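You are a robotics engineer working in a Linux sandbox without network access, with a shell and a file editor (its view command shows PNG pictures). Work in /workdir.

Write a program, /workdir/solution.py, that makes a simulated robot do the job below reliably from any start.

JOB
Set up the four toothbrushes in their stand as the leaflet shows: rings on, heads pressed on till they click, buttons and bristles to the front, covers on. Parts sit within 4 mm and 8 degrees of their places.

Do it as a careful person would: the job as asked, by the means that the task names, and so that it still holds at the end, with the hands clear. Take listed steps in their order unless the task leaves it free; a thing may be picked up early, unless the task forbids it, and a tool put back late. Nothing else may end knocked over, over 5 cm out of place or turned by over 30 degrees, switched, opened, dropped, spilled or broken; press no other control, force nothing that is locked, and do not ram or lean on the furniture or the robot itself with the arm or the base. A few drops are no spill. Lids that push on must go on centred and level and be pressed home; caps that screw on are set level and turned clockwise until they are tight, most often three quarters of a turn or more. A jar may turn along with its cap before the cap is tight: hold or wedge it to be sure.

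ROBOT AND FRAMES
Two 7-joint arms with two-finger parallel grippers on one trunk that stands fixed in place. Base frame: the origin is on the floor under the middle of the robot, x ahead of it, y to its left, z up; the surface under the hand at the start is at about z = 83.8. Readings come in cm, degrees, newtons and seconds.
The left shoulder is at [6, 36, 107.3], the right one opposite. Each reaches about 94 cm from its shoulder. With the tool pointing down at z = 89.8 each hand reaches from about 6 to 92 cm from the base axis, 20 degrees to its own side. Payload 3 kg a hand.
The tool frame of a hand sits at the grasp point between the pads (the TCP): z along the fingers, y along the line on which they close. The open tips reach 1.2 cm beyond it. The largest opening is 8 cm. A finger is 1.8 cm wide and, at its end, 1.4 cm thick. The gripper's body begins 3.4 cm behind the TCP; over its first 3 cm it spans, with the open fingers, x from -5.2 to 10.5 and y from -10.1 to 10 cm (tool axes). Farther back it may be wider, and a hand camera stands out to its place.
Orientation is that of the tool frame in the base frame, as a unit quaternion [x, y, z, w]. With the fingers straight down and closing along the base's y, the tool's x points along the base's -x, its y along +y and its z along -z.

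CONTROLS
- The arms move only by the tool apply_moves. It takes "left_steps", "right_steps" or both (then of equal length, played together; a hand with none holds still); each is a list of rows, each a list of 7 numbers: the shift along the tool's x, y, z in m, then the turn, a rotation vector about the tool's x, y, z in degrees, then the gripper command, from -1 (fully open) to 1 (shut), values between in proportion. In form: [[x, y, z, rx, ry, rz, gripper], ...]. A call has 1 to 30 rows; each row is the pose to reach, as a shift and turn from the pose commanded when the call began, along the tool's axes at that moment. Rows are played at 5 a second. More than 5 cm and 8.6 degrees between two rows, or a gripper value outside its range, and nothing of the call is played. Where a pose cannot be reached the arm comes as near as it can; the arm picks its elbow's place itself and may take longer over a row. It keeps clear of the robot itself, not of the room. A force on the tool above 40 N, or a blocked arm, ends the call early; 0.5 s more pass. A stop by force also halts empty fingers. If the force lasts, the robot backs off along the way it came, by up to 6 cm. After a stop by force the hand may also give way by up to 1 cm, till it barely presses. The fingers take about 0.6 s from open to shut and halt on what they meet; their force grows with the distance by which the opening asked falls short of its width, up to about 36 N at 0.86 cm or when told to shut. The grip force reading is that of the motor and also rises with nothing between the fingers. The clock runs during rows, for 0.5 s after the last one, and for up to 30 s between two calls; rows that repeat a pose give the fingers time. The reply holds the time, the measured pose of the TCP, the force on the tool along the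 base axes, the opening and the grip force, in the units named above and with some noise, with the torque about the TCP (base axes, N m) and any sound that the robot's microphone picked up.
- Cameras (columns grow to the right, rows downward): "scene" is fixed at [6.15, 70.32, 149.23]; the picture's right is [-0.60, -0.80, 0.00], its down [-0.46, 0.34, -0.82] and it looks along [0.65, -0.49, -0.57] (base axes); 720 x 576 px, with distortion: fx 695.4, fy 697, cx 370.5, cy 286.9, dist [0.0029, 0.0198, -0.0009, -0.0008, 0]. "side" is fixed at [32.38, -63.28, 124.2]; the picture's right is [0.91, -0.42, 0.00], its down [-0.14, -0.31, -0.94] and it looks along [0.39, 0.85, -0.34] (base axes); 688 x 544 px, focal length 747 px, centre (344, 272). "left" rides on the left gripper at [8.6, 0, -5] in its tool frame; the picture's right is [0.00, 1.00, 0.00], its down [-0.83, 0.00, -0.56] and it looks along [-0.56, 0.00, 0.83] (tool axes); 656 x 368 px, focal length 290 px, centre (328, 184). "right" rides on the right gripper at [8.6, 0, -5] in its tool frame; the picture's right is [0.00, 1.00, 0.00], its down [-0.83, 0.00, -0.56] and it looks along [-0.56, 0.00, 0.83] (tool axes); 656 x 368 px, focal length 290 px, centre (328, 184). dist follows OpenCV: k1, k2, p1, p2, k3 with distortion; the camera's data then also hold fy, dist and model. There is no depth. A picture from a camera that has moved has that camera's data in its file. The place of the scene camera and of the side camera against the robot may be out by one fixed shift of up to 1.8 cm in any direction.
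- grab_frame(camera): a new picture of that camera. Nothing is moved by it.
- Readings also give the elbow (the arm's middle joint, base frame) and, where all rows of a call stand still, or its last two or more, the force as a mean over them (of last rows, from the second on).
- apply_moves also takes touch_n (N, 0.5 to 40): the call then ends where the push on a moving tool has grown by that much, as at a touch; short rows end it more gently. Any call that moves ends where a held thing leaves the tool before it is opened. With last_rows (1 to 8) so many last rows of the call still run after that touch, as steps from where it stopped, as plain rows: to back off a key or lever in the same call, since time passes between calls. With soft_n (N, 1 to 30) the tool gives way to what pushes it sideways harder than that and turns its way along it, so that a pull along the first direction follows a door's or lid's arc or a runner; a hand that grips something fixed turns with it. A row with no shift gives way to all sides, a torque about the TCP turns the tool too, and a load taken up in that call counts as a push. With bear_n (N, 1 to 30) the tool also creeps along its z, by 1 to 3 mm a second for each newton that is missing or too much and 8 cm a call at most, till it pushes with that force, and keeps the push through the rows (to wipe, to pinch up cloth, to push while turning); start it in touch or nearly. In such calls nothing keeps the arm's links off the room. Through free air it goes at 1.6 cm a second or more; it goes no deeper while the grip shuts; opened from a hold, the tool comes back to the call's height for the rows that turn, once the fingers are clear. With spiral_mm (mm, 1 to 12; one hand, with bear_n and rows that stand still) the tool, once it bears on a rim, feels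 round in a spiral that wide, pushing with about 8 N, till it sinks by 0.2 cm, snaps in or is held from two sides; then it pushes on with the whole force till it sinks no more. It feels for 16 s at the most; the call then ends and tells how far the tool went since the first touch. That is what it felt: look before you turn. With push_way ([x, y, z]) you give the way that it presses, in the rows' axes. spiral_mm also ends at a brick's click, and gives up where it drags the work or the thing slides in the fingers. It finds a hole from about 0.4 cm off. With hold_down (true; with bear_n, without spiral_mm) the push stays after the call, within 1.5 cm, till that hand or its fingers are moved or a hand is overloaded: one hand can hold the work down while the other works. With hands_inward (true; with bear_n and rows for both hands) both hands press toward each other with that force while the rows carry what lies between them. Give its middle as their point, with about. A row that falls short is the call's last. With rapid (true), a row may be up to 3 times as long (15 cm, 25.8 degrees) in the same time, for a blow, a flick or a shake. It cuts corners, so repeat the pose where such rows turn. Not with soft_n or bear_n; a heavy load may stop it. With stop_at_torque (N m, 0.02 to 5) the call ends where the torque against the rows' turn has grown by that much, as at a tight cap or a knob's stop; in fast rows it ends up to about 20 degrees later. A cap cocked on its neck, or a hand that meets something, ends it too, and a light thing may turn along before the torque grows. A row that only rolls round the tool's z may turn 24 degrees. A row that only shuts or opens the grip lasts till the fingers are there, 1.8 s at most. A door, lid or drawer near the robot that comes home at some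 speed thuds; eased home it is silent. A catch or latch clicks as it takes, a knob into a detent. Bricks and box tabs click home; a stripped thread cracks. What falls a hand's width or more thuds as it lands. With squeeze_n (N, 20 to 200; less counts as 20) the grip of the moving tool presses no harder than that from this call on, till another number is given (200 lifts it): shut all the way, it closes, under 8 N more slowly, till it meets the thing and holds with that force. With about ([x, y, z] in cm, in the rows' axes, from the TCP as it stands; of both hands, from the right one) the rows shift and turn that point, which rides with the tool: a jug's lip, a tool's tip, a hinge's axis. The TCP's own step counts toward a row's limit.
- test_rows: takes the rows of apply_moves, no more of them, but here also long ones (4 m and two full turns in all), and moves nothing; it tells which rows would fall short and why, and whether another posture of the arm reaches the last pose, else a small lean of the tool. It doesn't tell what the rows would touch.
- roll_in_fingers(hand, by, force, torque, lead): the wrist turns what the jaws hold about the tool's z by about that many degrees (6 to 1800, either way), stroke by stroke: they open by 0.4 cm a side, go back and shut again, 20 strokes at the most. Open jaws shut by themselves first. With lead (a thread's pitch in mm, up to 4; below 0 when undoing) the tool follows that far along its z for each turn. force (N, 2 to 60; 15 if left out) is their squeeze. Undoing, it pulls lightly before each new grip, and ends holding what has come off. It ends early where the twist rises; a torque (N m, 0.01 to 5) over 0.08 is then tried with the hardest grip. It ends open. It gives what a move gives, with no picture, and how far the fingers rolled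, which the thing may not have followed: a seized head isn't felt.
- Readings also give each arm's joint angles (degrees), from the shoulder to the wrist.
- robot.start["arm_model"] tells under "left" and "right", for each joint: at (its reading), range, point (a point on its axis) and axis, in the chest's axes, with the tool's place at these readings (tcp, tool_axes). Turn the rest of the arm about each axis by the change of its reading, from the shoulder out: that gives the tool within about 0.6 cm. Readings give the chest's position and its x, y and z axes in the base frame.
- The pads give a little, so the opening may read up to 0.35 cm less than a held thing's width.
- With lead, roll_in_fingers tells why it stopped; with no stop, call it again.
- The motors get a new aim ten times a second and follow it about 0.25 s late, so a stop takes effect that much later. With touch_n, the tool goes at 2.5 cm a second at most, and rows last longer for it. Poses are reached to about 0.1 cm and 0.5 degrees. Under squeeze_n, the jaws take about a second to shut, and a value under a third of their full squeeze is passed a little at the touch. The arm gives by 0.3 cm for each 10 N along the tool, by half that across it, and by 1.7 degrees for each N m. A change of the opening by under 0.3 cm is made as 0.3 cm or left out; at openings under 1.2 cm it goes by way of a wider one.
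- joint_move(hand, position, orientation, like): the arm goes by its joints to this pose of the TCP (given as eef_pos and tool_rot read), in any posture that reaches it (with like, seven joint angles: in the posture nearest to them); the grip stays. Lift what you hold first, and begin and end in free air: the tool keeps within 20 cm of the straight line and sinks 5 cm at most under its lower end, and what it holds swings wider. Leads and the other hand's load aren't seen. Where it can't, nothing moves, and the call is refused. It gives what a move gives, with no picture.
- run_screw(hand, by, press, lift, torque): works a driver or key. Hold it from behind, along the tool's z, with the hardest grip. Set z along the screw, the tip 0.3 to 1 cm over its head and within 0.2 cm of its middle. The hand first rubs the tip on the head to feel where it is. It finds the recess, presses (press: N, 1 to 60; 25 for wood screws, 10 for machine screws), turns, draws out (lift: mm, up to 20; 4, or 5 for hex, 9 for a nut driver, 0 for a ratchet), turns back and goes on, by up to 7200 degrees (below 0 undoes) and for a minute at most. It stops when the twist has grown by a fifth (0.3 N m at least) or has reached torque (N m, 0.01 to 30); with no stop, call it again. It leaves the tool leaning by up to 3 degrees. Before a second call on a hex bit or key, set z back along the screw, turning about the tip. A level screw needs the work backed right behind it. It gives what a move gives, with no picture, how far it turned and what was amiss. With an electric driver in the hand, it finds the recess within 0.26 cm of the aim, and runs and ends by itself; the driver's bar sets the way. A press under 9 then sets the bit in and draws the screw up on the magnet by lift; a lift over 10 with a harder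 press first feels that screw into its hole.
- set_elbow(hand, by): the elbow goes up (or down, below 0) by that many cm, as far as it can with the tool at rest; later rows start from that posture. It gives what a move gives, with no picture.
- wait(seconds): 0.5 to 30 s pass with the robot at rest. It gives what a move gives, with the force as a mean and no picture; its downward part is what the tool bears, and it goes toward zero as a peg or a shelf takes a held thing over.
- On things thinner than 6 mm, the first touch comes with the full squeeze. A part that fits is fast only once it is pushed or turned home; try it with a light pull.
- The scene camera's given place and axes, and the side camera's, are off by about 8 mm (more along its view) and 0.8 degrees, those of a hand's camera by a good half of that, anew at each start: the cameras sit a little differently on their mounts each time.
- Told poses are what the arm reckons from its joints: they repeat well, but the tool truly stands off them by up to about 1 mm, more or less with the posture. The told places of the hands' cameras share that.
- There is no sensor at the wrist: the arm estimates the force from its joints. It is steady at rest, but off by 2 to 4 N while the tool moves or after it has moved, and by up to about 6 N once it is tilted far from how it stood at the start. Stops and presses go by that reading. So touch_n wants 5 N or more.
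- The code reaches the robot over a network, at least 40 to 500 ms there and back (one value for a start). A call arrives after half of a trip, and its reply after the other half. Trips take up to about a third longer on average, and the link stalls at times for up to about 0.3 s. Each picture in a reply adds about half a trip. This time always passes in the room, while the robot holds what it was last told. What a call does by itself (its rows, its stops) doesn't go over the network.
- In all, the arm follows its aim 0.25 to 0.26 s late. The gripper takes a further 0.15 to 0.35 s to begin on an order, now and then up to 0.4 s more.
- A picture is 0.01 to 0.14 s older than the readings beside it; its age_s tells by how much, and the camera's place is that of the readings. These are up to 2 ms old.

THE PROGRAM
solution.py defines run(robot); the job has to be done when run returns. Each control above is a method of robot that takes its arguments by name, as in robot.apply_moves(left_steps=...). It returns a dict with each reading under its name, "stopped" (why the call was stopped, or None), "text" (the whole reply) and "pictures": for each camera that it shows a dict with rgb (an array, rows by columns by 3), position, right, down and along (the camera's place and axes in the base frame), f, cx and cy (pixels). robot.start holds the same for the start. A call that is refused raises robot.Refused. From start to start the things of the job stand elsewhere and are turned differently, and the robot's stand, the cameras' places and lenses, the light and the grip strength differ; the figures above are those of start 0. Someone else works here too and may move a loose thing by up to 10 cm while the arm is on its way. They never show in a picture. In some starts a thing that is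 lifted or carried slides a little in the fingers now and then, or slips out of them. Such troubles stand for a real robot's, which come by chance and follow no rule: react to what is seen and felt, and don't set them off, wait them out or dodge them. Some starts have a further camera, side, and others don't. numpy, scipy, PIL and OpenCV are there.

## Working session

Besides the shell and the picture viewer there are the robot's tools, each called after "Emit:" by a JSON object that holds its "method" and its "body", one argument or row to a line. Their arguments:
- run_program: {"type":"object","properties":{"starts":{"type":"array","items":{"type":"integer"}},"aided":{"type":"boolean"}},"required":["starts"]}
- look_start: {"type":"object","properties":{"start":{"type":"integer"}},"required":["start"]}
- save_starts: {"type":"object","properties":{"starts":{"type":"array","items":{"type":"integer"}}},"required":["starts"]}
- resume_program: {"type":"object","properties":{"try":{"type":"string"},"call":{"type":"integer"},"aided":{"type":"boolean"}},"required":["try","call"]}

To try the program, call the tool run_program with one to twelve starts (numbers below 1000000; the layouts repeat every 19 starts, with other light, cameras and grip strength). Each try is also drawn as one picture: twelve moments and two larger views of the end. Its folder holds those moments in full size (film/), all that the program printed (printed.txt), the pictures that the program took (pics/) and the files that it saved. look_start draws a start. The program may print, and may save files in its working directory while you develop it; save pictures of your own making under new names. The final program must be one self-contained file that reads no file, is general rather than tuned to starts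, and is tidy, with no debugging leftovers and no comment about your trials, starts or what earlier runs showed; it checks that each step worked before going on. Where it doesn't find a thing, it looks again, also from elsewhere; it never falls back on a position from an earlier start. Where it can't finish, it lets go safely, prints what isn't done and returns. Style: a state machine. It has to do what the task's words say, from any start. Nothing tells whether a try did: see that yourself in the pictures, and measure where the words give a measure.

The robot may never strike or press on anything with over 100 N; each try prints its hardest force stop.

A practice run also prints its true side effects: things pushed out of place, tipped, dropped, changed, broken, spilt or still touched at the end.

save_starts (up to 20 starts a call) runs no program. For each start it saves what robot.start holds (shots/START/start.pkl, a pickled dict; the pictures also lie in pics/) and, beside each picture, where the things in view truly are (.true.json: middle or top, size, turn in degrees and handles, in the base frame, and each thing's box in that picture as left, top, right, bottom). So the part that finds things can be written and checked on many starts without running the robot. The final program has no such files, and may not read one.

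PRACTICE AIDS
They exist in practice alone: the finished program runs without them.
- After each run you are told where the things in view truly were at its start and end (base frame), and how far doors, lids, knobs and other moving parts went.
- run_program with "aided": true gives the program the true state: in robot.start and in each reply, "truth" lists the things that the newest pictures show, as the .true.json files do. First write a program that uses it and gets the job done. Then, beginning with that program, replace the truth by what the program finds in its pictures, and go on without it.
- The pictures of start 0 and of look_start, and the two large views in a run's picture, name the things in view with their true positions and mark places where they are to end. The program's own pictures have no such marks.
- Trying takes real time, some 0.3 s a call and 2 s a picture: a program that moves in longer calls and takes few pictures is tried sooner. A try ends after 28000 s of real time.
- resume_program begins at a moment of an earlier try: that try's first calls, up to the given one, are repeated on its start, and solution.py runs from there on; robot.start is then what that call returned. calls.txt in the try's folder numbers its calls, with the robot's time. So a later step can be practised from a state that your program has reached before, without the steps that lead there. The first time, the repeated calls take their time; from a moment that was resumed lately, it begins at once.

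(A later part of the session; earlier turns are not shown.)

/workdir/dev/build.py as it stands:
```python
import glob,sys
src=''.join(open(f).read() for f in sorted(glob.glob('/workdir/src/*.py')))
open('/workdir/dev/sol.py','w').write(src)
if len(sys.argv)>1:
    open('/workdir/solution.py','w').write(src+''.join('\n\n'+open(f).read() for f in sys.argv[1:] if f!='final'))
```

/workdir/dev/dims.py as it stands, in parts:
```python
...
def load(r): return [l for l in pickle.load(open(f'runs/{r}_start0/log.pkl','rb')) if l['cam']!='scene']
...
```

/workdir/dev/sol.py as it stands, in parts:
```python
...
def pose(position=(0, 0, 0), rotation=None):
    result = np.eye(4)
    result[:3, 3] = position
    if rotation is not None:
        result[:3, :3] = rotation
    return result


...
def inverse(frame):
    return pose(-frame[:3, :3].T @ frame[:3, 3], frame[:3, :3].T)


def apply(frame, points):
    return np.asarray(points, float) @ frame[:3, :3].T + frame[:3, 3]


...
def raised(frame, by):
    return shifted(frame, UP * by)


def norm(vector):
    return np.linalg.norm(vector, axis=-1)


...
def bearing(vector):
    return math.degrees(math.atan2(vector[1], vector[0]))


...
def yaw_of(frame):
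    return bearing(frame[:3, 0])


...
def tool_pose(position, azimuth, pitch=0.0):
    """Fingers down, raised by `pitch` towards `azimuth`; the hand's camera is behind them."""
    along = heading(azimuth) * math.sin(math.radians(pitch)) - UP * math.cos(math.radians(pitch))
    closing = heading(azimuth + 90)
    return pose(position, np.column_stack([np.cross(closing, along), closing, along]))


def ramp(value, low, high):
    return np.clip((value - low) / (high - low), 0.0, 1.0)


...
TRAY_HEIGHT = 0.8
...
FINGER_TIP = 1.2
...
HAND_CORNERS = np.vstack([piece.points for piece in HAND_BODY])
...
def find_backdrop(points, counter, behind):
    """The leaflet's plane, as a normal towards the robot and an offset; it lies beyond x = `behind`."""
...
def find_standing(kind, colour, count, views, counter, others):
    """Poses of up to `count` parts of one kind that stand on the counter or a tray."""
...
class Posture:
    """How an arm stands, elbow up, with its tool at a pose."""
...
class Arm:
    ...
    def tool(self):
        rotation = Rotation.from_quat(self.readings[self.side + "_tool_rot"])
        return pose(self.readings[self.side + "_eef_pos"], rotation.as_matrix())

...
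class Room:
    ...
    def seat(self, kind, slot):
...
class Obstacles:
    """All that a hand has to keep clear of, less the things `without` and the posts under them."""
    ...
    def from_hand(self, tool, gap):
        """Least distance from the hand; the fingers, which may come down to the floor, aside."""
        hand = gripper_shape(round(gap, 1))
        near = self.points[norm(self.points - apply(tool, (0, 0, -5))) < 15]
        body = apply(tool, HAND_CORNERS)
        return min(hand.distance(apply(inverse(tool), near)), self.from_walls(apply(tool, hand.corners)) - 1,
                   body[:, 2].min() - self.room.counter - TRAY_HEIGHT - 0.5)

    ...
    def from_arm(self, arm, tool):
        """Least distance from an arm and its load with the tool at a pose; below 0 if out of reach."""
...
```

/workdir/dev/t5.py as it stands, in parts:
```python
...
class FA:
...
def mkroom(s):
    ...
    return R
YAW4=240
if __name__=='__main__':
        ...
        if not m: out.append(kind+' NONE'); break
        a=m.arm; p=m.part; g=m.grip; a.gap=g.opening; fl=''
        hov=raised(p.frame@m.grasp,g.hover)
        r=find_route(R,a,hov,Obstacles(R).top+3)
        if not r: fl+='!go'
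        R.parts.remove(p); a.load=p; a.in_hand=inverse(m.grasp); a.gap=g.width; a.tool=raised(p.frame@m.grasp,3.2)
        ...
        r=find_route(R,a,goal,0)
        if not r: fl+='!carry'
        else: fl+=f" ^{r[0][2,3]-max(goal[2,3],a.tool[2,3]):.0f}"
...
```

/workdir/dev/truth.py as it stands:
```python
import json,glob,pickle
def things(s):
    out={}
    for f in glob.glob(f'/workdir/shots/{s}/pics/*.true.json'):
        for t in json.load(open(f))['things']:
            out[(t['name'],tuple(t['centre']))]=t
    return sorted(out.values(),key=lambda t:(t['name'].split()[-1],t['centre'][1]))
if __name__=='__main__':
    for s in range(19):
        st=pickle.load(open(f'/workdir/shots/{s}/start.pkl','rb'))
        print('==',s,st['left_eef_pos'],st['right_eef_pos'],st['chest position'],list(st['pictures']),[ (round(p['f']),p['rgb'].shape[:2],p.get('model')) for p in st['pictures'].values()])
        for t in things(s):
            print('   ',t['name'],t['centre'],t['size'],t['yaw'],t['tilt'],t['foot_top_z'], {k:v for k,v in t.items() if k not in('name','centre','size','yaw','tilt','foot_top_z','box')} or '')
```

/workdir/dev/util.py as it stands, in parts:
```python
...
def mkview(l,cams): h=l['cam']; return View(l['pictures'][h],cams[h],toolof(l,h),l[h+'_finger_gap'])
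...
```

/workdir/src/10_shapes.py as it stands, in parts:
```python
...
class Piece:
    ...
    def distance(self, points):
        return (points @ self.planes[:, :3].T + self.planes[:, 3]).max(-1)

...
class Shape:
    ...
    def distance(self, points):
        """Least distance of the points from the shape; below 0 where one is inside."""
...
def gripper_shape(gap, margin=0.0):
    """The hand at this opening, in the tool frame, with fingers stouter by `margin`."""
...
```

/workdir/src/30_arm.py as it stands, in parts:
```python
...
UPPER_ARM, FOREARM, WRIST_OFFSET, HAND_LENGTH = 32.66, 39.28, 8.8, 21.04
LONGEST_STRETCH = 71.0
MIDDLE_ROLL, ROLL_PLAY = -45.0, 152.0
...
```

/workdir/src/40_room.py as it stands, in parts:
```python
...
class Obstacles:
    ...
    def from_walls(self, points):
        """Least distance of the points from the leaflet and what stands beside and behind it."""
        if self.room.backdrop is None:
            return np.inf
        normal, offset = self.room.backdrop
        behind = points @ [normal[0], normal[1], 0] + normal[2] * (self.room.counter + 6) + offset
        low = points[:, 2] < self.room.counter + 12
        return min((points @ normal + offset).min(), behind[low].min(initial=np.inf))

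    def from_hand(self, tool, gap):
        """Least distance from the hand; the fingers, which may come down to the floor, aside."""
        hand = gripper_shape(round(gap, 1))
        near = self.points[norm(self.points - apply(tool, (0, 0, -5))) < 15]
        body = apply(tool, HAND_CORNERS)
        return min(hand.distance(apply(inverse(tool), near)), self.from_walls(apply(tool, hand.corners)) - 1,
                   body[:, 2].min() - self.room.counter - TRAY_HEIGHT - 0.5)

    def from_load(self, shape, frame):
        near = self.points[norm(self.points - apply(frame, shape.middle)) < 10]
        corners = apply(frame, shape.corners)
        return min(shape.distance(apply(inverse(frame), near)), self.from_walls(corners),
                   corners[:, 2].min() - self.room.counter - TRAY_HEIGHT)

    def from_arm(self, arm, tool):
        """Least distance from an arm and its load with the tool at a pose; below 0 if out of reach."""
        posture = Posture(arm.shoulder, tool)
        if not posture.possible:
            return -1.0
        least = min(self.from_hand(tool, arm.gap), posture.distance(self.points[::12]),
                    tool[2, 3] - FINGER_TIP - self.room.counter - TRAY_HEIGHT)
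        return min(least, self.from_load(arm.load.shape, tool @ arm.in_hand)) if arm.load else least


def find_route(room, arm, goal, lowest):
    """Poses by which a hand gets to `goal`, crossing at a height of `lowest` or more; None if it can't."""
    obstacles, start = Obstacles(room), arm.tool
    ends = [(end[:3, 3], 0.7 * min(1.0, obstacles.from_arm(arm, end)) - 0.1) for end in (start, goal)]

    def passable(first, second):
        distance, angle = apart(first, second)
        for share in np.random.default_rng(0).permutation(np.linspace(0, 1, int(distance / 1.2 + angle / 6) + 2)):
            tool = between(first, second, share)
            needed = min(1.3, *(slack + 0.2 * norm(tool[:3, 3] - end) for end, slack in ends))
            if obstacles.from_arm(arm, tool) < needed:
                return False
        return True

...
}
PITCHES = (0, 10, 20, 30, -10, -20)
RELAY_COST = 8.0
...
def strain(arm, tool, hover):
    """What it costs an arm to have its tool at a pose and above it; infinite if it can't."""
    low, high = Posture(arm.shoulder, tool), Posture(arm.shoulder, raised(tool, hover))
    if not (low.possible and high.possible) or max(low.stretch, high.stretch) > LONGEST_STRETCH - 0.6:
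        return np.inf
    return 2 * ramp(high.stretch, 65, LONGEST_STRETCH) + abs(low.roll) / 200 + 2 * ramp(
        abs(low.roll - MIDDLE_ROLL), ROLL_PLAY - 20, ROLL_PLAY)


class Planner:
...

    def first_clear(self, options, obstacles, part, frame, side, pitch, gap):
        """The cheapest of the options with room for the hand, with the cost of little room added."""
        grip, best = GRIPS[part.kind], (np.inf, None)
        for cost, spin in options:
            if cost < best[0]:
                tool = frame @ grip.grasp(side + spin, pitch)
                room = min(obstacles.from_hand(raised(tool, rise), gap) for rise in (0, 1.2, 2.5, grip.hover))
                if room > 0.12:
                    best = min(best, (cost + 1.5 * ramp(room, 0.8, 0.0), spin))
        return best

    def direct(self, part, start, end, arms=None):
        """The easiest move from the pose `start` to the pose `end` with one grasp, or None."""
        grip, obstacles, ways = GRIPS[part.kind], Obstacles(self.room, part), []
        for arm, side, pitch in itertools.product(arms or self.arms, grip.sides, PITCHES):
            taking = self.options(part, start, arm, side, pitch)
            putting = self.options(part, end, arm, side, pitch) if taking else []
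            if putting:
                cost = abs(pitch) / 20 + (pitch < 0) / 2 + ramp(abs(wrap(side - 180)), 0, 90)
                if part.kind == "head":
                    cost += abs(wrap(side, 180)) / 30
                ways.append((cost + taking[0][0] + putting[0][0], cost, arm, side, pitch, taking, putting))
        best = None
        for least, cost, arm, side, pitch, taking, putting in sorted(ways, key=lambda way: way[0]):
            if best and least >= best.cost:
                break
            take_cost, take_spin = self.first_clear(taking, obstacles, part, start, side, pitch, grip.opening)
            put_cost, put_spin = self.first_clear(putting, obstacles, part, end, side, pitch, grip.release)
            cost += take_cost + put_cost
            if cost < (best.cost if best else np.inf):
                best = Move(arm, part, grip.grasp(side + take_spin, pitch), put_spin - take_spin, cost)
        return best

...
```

```bash
cd /workdir && grep -A17 "^== 9 \|^== 18 " dev/truth.txt | grep -v "^--" | cut -c1-90; export OMP_NUM_THREADS=1; cat > /tmp/t.py <<'E'
import sys; sys.path.insert(0,'/workdir/dev')
from t5 import *
D=pickle.load(open('dev/prep.pkl','rb'))
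for s in (1,2,9,12,18):
    cams,free,cloud=D[s]
    L=pickle.load(open(f'runs/005_start{s}/log.pkl','rb')); V=[mkview(l,cams) for l in L]
    print(s,[(f[:3,3].round(1),round(yaw_of(f)%360)) for f in sorted(find_standing('head','bristle',4,V,83.8,[]),key=lambda f:f[1,3])])
    n,o=find_backdrop(cloud,83.8,70); print('  leaflet',n,(-o-n[2]*83.8)/n[0])
for s,z in ((18,13.3),(18,17.3),(18,20),(9,17.3),(9,20)):
    R=mkroom(s); p=R.seat('handle',3)[:3,3]+[0,0,z]; print(s,z,p)
    for side in ('left','right'):
        A=FA(side)
        for pit in (20,30,40,50):
            print('  ',side,pit,[(az,round(Posture(A.shoulder,tool_pose(p+[0,0,4.5],az,pit)).stretch,1)) for az in (-30,0,30,55,90)])
E
python3 /tmp/t.py
```

```text
== 9 [67.38, 14.27, 112.8] [45.8, -34.84, 112.7] [0.01, -0.01, 107.31] ['scene', 'right', 
    blue brush cover [71.3, -33.0, 85.8] [2.3, 2.3, 2.5] -85.0 0 [84.6, 87.1] 
    blue brush cover [70.0, -28.5, 85.8] [2.3, 2.3, 2.5] 101.0 0 [84.6, 87.1] 
    blue brush cover [70.1, -19.9, 85.8] [2.3, 2.3, 2.5] -85.0 0 [84.6, 87.1] 
    blue brush cover [69.5, -13.3, 85.8] [2.3, 2.3, 2.5] -85.0 0 [84.6, 87.1] 
    pink toothbrush handle [77.1, 24.1, 92.0] [2.7, 2.7, 14.9] -88.0 0 [84.6, 99.5] 
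    teal toothbrush handle [76.9, 30.7, 92.0] [2.7, 2.7, 14.9] -88.0 0 [84.6, 99.5] 
    purple toothbrush handle [76.7, 37.3, 92.0] [2.7, 2.7, 14.9] -88.0 0 [84.6, 99.5] 
    black toothbrush handle [76.6, 43.9, 92.0] [2.7, 2.7, 14.9] -88.0 0 [84.6, 99.5] 
    white brush head [79.6, -25.6, 88.2] [1.8, 1.9, 7.2] -115.0 0 [84.6, 91.8] 
    white brush head [79.0, -19.1, 88.2] [1.8, 1.9, 7.2] -45.0 0 [84.6, 91.8] 
    white brush head [78.3, -12.5, 88.2] [1.8, 1.9, 7.2] -85.0 0 [84.6, 91.8] 
    red marker ring [68.1, 23.9, 85.0] [2.5, 2.5, 0.8] -88.0 0 [84.6, 85.4] 
    orange marker ring [67.9, 30.5, 85.0] [2.5, 2.5, 0.8] -88.0 0 [84.6, 85.4] 
    yellow marker ring [67.7, 37.1, 85.0] [2.5, 2.5, 0.8] -88.0 0 [84.6, 85.4] 
    green marker ring [67.6, 43.7, 85.0] [2.5, 2.5, 0.8] -88.0 0 [84.6, 85.4] 
    toothbrush stand [73.9, 5.1, 85.6] [20.8, 7.0, 3.6] 2.0 0 [83.8, 87.4] 
== 10 [52.83, 21.0, 109.1] [58.38, -29.37, 112.09] [-0.0, -0.01, 107.3] ['scene', 'right',
== 18 [52.32, 9.29, 113.77] [49.4, -30.67, 111.43] [0.01, 0.02, 107.29] ['scene', 'right',
    blue brush cover [74.0, -29.0, 85.8] [2.3, 2.3, 2.5] -6.0 0 [84.6, 87.1] 
    blue brush cover [75.7, -24.0, 85.8] [2.3, 2.3, 2.5] -89.0 0 [84.6, 87.1] 
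    blue brush cover [75.6, -17.4, 85.8] [2.3, 2.3, 2.5] -89.0 0 [84.6, 87.1] 
    blue brush cover [75.5, -10.8, 85.8] [2.3, 2.3, 2.5] -89.0 0 [84.6, 87.1] 
    pink toothbrush handle [81.8, 24.3, 92.0] [2.7, 2.7, 14.9] -93.0 0 [84.6, 99.5] 
    teal toothbrush handle [82.2, 30.9, 92.0] [2.7, 2.7, 14.9] -93.0 0 [84.6, 99.5] 
    purple toothbrush handle [82.5, 37.5, 92.0] [2.7, 2.7, 14.9] -93.0 0 [84.6, 99.5] 
    black toothbrush handle [82.9, 44.0, 92.0] [2.7, 2.7, 14.9] -93.0 0 [84.6, 99.5] 
    white brush head [84.6, -23.9, 88.2] [1.8, 1.9, 7.2] -119.0 0 [84.6, 91.8] 
    white brush head [84.5, -17.4, 88.2] [1.8, 1.9, 7.2] -49.0 0 [84.6, 91.8] 
    white brush head [84.5, -10.7, 88.2] [1.8, 1.9, 7.2] -89.0 0 [84.6, 91.8] 
    red marker ring [72.8, 24.8, 85.0] [2.5, 2.5, 0.8] -93.0 0 [84.6, 85.4] 
    orange marker ring [73.2, 31.4, 85.0] [2.5, 2.5, 0.8] -93.0 0 [84.6, 85.4] 
    yellow marker ring [73.6, 38.0, 85.0] [2.5, 2.5, 0.8] -93.0 0 [84.6, 85.4] 
    green marker ring [73.9, 44.6, 85.0] [2.5, 2.5, 0.8] -93.0 0 [84.6, 85.4] 
    toothbrush stand [83.3, 6.0, 85.6] [20.8, 7.0, 3.6] -82.0 0 [83.8, 87.4] 
1 [(array([ 77.9, -31.4,  84.6]), 177), (array([ 78.2, -24.8,  84.6]), 146), (array([ 78.5, -18.2,  84.6]), 219), (array([ 78.8, -11.6,  84.6]), 176)]
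  leaflet [-0.878  0.002  0.479] 85.2419263747704
2 [(array([ 80.7, -22.4,  84.6]), 181), (array([ 81.1, -15.9,  84.6]), 144), (array([81.4, -9.3, 84.6]), 221), (array([81.9, -2.7, 84.6]), 176)]
  leaflet [-0.861  0.014  0.509] 90.88139197390042
9 [(array([ 80.3, -32.2,  84.6]), 184), (array([ 79.7, -25.7,  84.6]), 156), (array([ 79.1, -19.1,  84.6]), 226), (array([ 78.4, -12.5,  84.6]), 186)]
  leaflet [-0.852 -0.039  0.522] 87.25839442286387
12 [(array([ 78.4, -17.1,  84.6]), 176), (array([ 78.8, -10.5,  84.6]), 146), (array([79.2, -3.9, 84.6]), 219), (array([79.7,  2.7, 84.5]), 175)]
  leaflet [-0.858 -0.     0.514] 87.38004932760799
18 [(array([ 84.7, -30.7,  84.6]), 182), (array([ 84.6, -24.1,  84.6]), 149), (array([ 84.6, -17.5,  84.6]), 225), (array([ 84.5, -10.9,  84.6]), 178)]
  leaflet [-0.852  0.019  0.523] 91.00090889703925
18 13.3 [84.344 -1.427 98.   ]
   left 20 [(-30, np.float64(72.4)), (0, np.float64(73.1)), (30, np.float64(75.5)), (55, np.float64(78.5)), (90, np.float64(83.1))]
   left 30 [(-30, np.float64(69.3)), (0, np.float64(70.2)), (30, np.float64(73.7)), (55, np.float64(78.0)), (90, np.float64(84.8))]
   left 40 [(-30, np.float64(66.8)), (0, np.float64(68.0)), (30, np.float64(72.1)), (55, np.float64(77.6)), (90, np.float64(86.3))]
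   left 50 [(-30, np.float64(65.1)), (0, np.float64(66.3)), (30, np.float64(70.9)), (55, np.float64(77.3)), (90, np.float64(87.7))]
   right 20 [(-30, np.float64(74.2)), (0, np.float64(71.8)), (30, np.float64(71.2)), (55, np.float64(72.2)), (90, np.float64(75.5))]
   right 30 [(-30, np.float64(72.2)), (0, np.float64(68.9)), (30, np.float64(68.2)), (55, np.float64(69.5)), (90, np.float64(74.2))]
   right 40 [(-30, np.float64(70.6)), (0, np.float64(66.6)), (30, np.float64(65.7)), (55, np.float64(67.4)), (90, np.float64(73.1))]
   right 50 [(-30, np.float64(69.4)), (0, np.float64(65.1)), (30, np.float64(64.0)), (55, np.float64(65.8)), (90, np.float64(72.2))]
18 17.3 [ 84.344  -1.427 102.   ]
   left 20 [(-30, np.float64(73.1)), (0, np.float64(73.8)), (30, np.float64(76.3)), (55, np.float64(79.4)), (90, np.float64(84.0))]
   left 30 [(-30, np.float64(69.9)), (0, np.float64(70.9)), (30, np.float64(74.4)), (55, np.float64(78.8)), (90, np.float64(85.6))]
   left 40 [(-30, np.float64(67.3)), (0, np.float64(68.4)), (30, np.float64(72.7)), (55, np.float64(78.3)), (90, np.float64(87.0))]
   left 50 [(-30, np.float64(65.4)), (0, np.float64(66.6)), (30, np.float64(71.3)), (55, np.float64(77.9)), (90, np.float64(88.3))]
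   right 20 [(-30, np.float64(75.0)), (0, np.float64(72.6)), (30, np.float64(72.0)), (55, np.float64(73.0)), (90, np.float64(76.4))]
   right 30 [(-30, np.float64(73.0)), (0, np.float64(69.6)), (30, np.float64(68.8)), (55, np.float64(70.2)), (90, np.float64(75.0))]
   right 40 [(-30, np.float64(71.2)), (0, np.float64(67.1)), (30, np.float64(66.2)), (55, np.float64(67.9)), (90, np.float64(73.8))]
   right 50 [(-30, np.float64(69.8)), (0, np.float64(65.3)), (30, np.float64(64.2)), (55, np.float64(66.1)), (90, np.float64(72.7))]
18 20 [ 84.344  -1.427 104.7  ]
   left 20 [(-30, np.float64(73.8)), (0, np.float64(74.5)), (30, np.float64(77.0)), (55, np.float64(80.0)), (90, np.float64(84.7))]
   left 30 [(-30, np.float64(70.5)), (0, np.float64(71.5)), (30, np.float64(75.0)), (55, np.float64(79.4)), (90, np.float64(86.2))]
   left 40 [(-30, np.float64(67.7)), (0, np.float64(68.9)), (30, np.float64(73.2)), (55, np.float64(78.8)), (90, np.float64(87.6))]
   left 50 [(-30, np.float64(65.7)), (0, np.float64(67.0)), (30, np.float64(71.7)), (55, np.float64(78.3)), (90, np.float64(88.8))]
   right 20 [(-30, np.float64(75.6)), (0, np.float64(73.2)), (30, np.float64(72.6)), (55, np.float64(73.7)), (90, np.float64(77.1))]
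   right 30 [(-30, np.float64(73.6)), (0, np.float64(70.2)), (30, np.float64(69.4)), (55, np.float64(70.8)), (90, np.float64(75.6))]
   right 40 [(-30, np.float64(71.7)), (0, np.float64(67.6)), (30, np.float64(66.6)), (55, np.float64(68.3)), (90, np.float64(74.3))]
   right 50 [(-30, np.float64(70.2)), (0, np.float64(65.7)), (30, np.float64(64.5)), (55, np.float64(66.5)), (90, np.float64(73.2))]
9 17.3 [ 81.395   5.362 102.   ]
   left 20 [(-30, np.float64(67.9)), (0, np.float64(68.4)), (30, np.float64(70.7)), (55, np.float64(73.6)), (90, np.float64(78.3))]
   left 30 [(-30, np.float64(64.7)), (0, np.float64(65.3)), (30, np.float64(68.6)), (55, np.float64(72.9)), (90, np.float64(79.7))]
   left 40 [(-30, np.float64(62.0)), (0, np.float64(62.9)), (30, np.float64(66.9)), (55, np.float64(72.2)), (90, np.float64(81.0))]
   left 50 [(-30, np.float64(60.1)), (0, np.float64(61.1)), (30, np.float64(65.5)), (55, np.float64(71.6)), (90, np.float64(82.1))]
   right 20 [(-30, np.float64(75.9)), (0, np.float64(73.2)), (30, np.float64(72.3)), (55, np.float64(73.1)), (90, np.float64(76.1))]
   right 30 [(-30, np.float64(74.1)), (0, np.float64(70.3)), (30, np.float64(69.1)), (55, np.float64(70.1)), (90, np.float64(74.5))]
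   right 40 [(-30, np.float64(72.5)), (0, np.float64(68.0)), (30, np.float64(66.4)), (55, np.float64(67.7)), (90, np.float64(73.0))]
   right 50 [(-30, np.float64(71.2)), (0, np.float64(66.2)), (30, np.float64(64.5)), (55, np.float64(65.9)), (90, np.float64(71.8))]
9 20 [ 81.395   5.362 104.7  ]
   left 20 [(-30, np.float64(68.6)), (0, np.float64(69.1)), (30, np.float64(71.4)), (55, np.float64(74.4)), (90, np.float64(79.0))]
   left 30 [(-30, np.float64(65.3)), (0, np.float64(65.9)), (30, np.float64(69.3)), (55, np.float64(73.5)), (90, np.float64(80.4))]
   left 40 [(-30, np.float64(62.5)), (0, np.float64(63.3)), (30, np.float64(67.4)), (55, np.float64(72.8)), (90, np.float64(81.6))]
   left 50 [(-30, np.float64(60.4)), (0, np.float64(61.4)), (30, np.float64(65.9)), (55, np.float64(72.1)), (90, np.float64(82.6))]
   right 20 [(-30, np.float64(76.5)), (0, np.float64(73.9)), (30, np.float64(73.0)), (55, np.float64(73.7)), (90, np.float64(76.8))]
   right 30 [(-30, np.float64(74.7)), (0, np.float64(70.9)), (30, np.float64(69.7)), (55, np.float64(70.7)), (90, np.float64(75.1))]
   right 40 [(-30, np.float64(73.1)), (0, np.float64(68.4)), (30, np.float64(66.9)), (55, np.float64(68.2)), (90, np.float64(73.6))]
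   right 50 [(-30, np.float64(71.7)), (0, np.float64(66.5)), (30, np.float64(64.8)), (55, np.float64(66.2)), (90, np.float64(72.3))]
```

```bash
cd /workdir && python3 - <<'E'
p='src/30_arm.py'; s=open(p).read()
s=s.replace("LONGEST_STRETCH = 71.0","LONGEST_STRETCH = 71.5")
open(p,'w').write(s)
p='src/40_room.py'; s=open(p).read()
s=s.replace("PITCHES = (0, 10, 20, 30, -10, -20)","PITCHES = (0, 10, 20, 25, 30, -10, -20)").replace("LONGEST_STRETCH - 0.6","LONGEST_STRETCH - 0.5")
s=s.replace("""        return np.inf
    return 2 * ramp(high.stretch, 65, LONGEST_STRETCH) +""","""        return np.inf
    return 3 * ramp(high.stretch, 64, LONGEST_STRETCH) ** 2 +""")
open(p,'w').write(s)
E
sed -i 's/YAW4=240/YAW4=180/' dev/t5.py; python3 dev/build.py; export OMP_NUM_THREADS=1; (timeout 550 python3 dev/t5.py 9 13 > /tmp/a.txt 2>&1 &  timeout 550 python3 dev/t5.py 16 18 > /tmp/b.txt 2>&1; wait); cat /tmp/a.txt /tmp/b.txt
```

```text
9 14 ha3l -90/25 c3 ^2 | ha2l -75/10 c2 ^2 | ha1l -45/0 c1 ^2 | ha0l -45/0 c1 ^2 | ri3l 30/20 c2 ^2 | ri2l 0/10 c1 ^2 | ri1l -15/0 c1 ^2 | ri0l 0/0 c1 ^0 | he3r -35/30 c6 ^0 | he2r -35/25 c4 ^0 | he1r -35/20 c3 ^2 | he0r -35/10 c2 ^0 | co3l 0/20 c3!go ^2 | co2r 90/20 c3 ^2 | co0r -90/10 c2 ^0 | co1r 0/20 c1 ^2
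13 20 ha3l -30/0 c1 ^2 | ha2l -45/0 c1 ^2 | ha1l 45/0 c1 ^2 | ha0l 45/0 c1 ^2 | ri3l 0/0 c1 ^0 | ri0l 0/0 c1 ^0 | ri2l 15/0 c1 ^0 | ri1l 0/0 c1 ^0 | he1r 22/30 c5 ^0 | he2r 35/25 c3 ^0 | he0l -22/30 c3!carry | he3r 0/20 c3 ^0 | co2r 90/30 c4 ^2 | co1l 90/30 c3 ^2 | co3r 90/20 c2 ^2 | co0l 0/20 c1 ^2
16 15 ha0l 30/0 c1 ^2 | ha1l 45/0 c1 ^2 | ha2l -45/0 c1 ^2 | ha3l 45/0 c1 ^2 | ri0l 15/10 c1 ^0 | ri1l 0/0 c1 ^0 | ri3l 0/0 c1 ^0 | ri2l 15/0 c1 ^0 | he0l -10/30 c4 ^0 | he1r 22/30 c4 ^0 | he2r 0/30 c4 ^0 | he3r 10/10 c2 ^0 | co0l 0/30 c3 ^2 | co1r 0/20 c3 ^2 | co2r 0/20 c1 ^2 | co3r 90/10 c1 ^2
18 35 ha3l 0/30 c4 ^2 | ha2l 0/30 c4 ^2 | ha1l -15/25 c3 ^2 | ha0l -45/20 c2 ^2 | ri3l -30/25 c5 ^0 | ri2l -15/25 c3 ^0 | ri1l 0/20 c2 ^0 | ri0l 0/20 c2 ^0 | heRr 10/20 c12 ^2 | heRr 22/25 c13 ^0 | he2r 10/30 c5 ^0 | he3r 22/30 c4 ^0 | he1l -22/25 c3 ^0 | he0l -22/25 c3 ^0 | coRr 90/20 c16 ^2 | coRr 0/10 c13 ^2 | co2l 0/30 c4 ^2 | co3r 90/30 c4 ^2 | co1l 0/25 c3 ^2 | co0l 0/25 c2 ^2
```

```bash
cd /workdir && python3 - <<'E'
p='dev/t5.py'; s=open(p).read()
s=s.replace("        if not r: fl+='!go'","        if not r: fl+='!go'; dbg(R,a,hov)").replace("if not r: fl+='!carry'","if not r: fl+='!carry'; dbg(R,a,goal)")
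s=s.replace("YAW4=180","""YAW4=180
def dbg(R,a,goal):
    O=Obstacles(R)
    for t in (a.tool,goal):
        P=Posture(a.shoulder,t); print('   ',t[:3,3],bearing(t[:3,1])-90,'stretch',P.stretch,'roll',P.roll,P.possible,'clear',O.from_arm(a,t),O.from_hand(t,a.gap),P.distance(O.points))""")
open(p,'w').write(s)
E
export OMP_NUM_THREADS=1; python3 dev/t5.py 9 13 | cut -c1-200
```

```text
    [ 66.405   4.838 102.5  ] -28.00000000000003 stretch 61.35708571769485 roll -0.7115182479921032 True clear 0.712476563819807 0.712476563819807 12.851815850858493
    [ 69.5   -13.3    91.535] 5.0 stretch 66.78597081074906 roll 52.413214947707274 True clear 4.4797329919967055 7.055926110058903 4.439289445198167
9 15 ha3l -90/25 c3 ^2 | ha2l -75/10 c2 ^2 | ha1l -45/0 c1 ^2 | ha0l -45/0 c1 ^2 | ri3l 30/20 c2 ^2 | ri2l 0/10 c1 ^2 | ri1l -15/0 c1 ^2 | ri0l 0/0 c1 ^0 | he3r -35/30 c6 ^0 | he2r -35/25 c4 ^0 | he1r
    [79.    -5.7   92.539] -27.0 stretch 65.94727357934869 roll 4.346389871771521 True clear -0.7294766031592825 2.470143207568084 -0.9367533537478092
    [ 75.518  19.333 105.039] -40.00000000000001 stretch 55.81644267340764 roll -40.22527221878633 True clear 0.6999999999999886 2.13378043515808 16.155152735172262
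13 20 ha3l -30/0 c1 ^2 | ha2l -45/0 c1 ^2 | ha1l 45/0 c1 ^2 | ha0l 45/0 c1 ^2 | ri3l 0/0 c1 ^0 | ri0l 0/0 c1 ^0 | ri2l 15/0 c1 ^0 | ri1l 0/0 c1 ^0 | he1r 22/30 c5 ^0 | he2r 35/25 c3 ^0 | he0l -22/30 c
```

```bash
cd /workdir && python3 - <<'E'
p='src/40_room.py'; s=open(p).read()
a=s.index('    def from_hand(self'); b=s.index('    def from_load(self')
s=s[:a]+'''    def from_arm(self, arm, tool, gap):
        """Least distance from an arm with its tool at a pose; below 0 if it can't get there."""
        posture, hand = Posture(arm.shoulder, tool), gripper_shape(round(gap, 1))
        if not posture.possible:
            return -1.0
        near = self.points[norm(self.points - apply(tool, (0, 0, -5))) < 15]
        return min(hand.distance(apply(inverse(tool), near)), posture.distance(self.points[::12]) - 1,
                   self.from_walls(apply(tool, hand.corners)) - 1,
                   apply(tool, HAND_CORNERS)[:, 2].min() - self.room.counter - TRAY_HEIGHT - 0.5)

'''+s[b:]
a=s.index('''    def from_arm(self, arm, tool):'''); b=s.index('def find_route')
s=s[:a]+'''    def in_passing(self, arm, tool):
        """Least distance from an arm as it is now, with its load, if its tool were at this pose."""
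        least = min(self.from_arm(arm, tool, arm.gap), tool[2, 3] - FINGER_TIP - self.room.counter - TRAY_HEIGHT)
        return min(least, self.from_load(arm.load.shape, tool @ arm.in_hand)) if arm.load else least


'''+s[b:]
s=s.replace("obstacles.from_arm(arm, end)","obstacles.in_passing(arm, end)").replace("obstacles.from_arm(arm, tool) < needed","obstacles.in_passing(arm, tool) < needed")
s=s.replace("def first_clear(self, options, obstacles, part, frame, side, pitch, gap):","def first_clear(self, options, obstacles, part, frame, arm, side, pitch, gap):")
s=s.replace("obstacles.from_hand(raised(tool, rise), gap)","obstacles.from_arm(arm, raised(tool, rise), gap)")
s=s.replace("part, start, side, pitch, grip.opening","part, start, arm, side, pitch, grip.opening").replace("part, end, side, pitch, grip.release","part, end, arm, side, pitch, grip.release")
open(p,'w').write(s)
p='dev/t5.py'; s=open(p).read()
s=s.replace("O.from_arm(a,t),O.from_hand(t,a.gap)","O.in_passing(a,t)").replace("a=m.arm; p=m.part;","a=m.arm; o=[x for x in A if x is not a][0]; o.tool=FA(o.side).tool; p=m.part;")
open(p,'w').write(s)
E
python3 dev/build.py; export OMP_NUM_THREADS=1; (timeout 550 python3 dev/t5.py 0 1 2 3 4 5 6 7 8 9 > /tmp/a.txt 2>&1 &  timeout 550 python3 dev/t5.py 10 11 12 13 14 15 16 17 18 > /tmp/b.txt 2>&1; wait); cat /tmp/a.txt /tmp/b.txt | awk '{n=gsub(/R[lr] /,"&"); print $1,$2,"relays",n, ($0~/NONE|!/)?$0:""}'
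```

```text
0 18 relays 0 
1 15 relays 0 
2 33 relays 4 
3 14 relays 0 
4 17 relays 0 
5 17 relays 0 
6 25 relays 2 
7 14 relays 0 
8 16 relays 0 
9 15 relays 0 
10 24 relays 1 
11 20 relays 0 
12 25 relays 2 
13 16 relays 0 
14 28 relays 4 
15 22 relays 2 
16 17 relays 0 
17 31 relays 2 
18 40 relays 4 
```

```bash
cd /workdir && ls runs/011_start0 runs/011_start0/pics | head -30; df -h . | tail -1; du -sh runs; tail -5 runs/011_start0/calls.txt | cut -c1-200; python3 - <<'E'
import pickle,cv2,numpy as np,glob
L=pickle.load(open('runs/005_start1/log.pkl','rb'))
print(sorted(glob.glob('runs/005_start1/pics/*'))[:12])
f=sorted(glob.glob('runs/005_start1/pics/*left.png'))
for g in f[:3]:
    im=cv2.imread(g)[:,:,::-1]; print(g,np.abs(im.astype(int)-L[0]['pictures']['left']['rgb']).max())
print(L[0]['truth'][0])
E
```

```text
runs/011_start0:
calls.txt
film
film.png
log.pkl
pics
printed.txt
solution.py

runs/011_start0/pics:
000_left.json
000_left.png
000_right.json
000_right.png
000_scene.json
000_scene.png
000_side.json
000_side.png
006_right.json
006_right.png
009_right.json
009_right.png
014_right.json
014_right.png
019_right.json
019_right.png
021_right.json
021_right.png
026_right.json
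026_right.png
/dev/vda        252G  2.0G   80G   3% /
373M	runs
137 177.3 s grab_frame
138 179.0 s apply_moves
139 180.7 s apply_moves
140 182.1 s apply_moves
141 182.2 s grab_frame
['runs/005_start1/pics/000_left.json', 'runs/005_start1/pics/000_left.png', 'runs/005_start1/pics/000_right.json', 'runs/005_start1/pics/000_right.png', 'runs/005_start1/pics/000_scene.json', 'runs/005_start1/pics/000_scene.png', 'runs/005_start1/pics/000_side.json', 'runs/005_start1/pics/000_side.png', 'runs/005_start1/pics/003_left.json', 'runs/005_start1/pics/003_left.png', 'runs/005_start1/pics/006_left.json', 'runs/005_start1/pics/006_left.png']
runs/005_start1/pics/000_left.png 224
runs/005_start1/pics/003_left.png 0
runs/005_start1/pics/006_left.png 250
{'name': 'toothbrush stand', 'centre': [78.5, 7.2, 85.6], 'size': [20.8, 7.0, 3.6], 'yaw': -78.0, 'tilt': 0, 'foot_top_z': [83.8, 87.4]}
```

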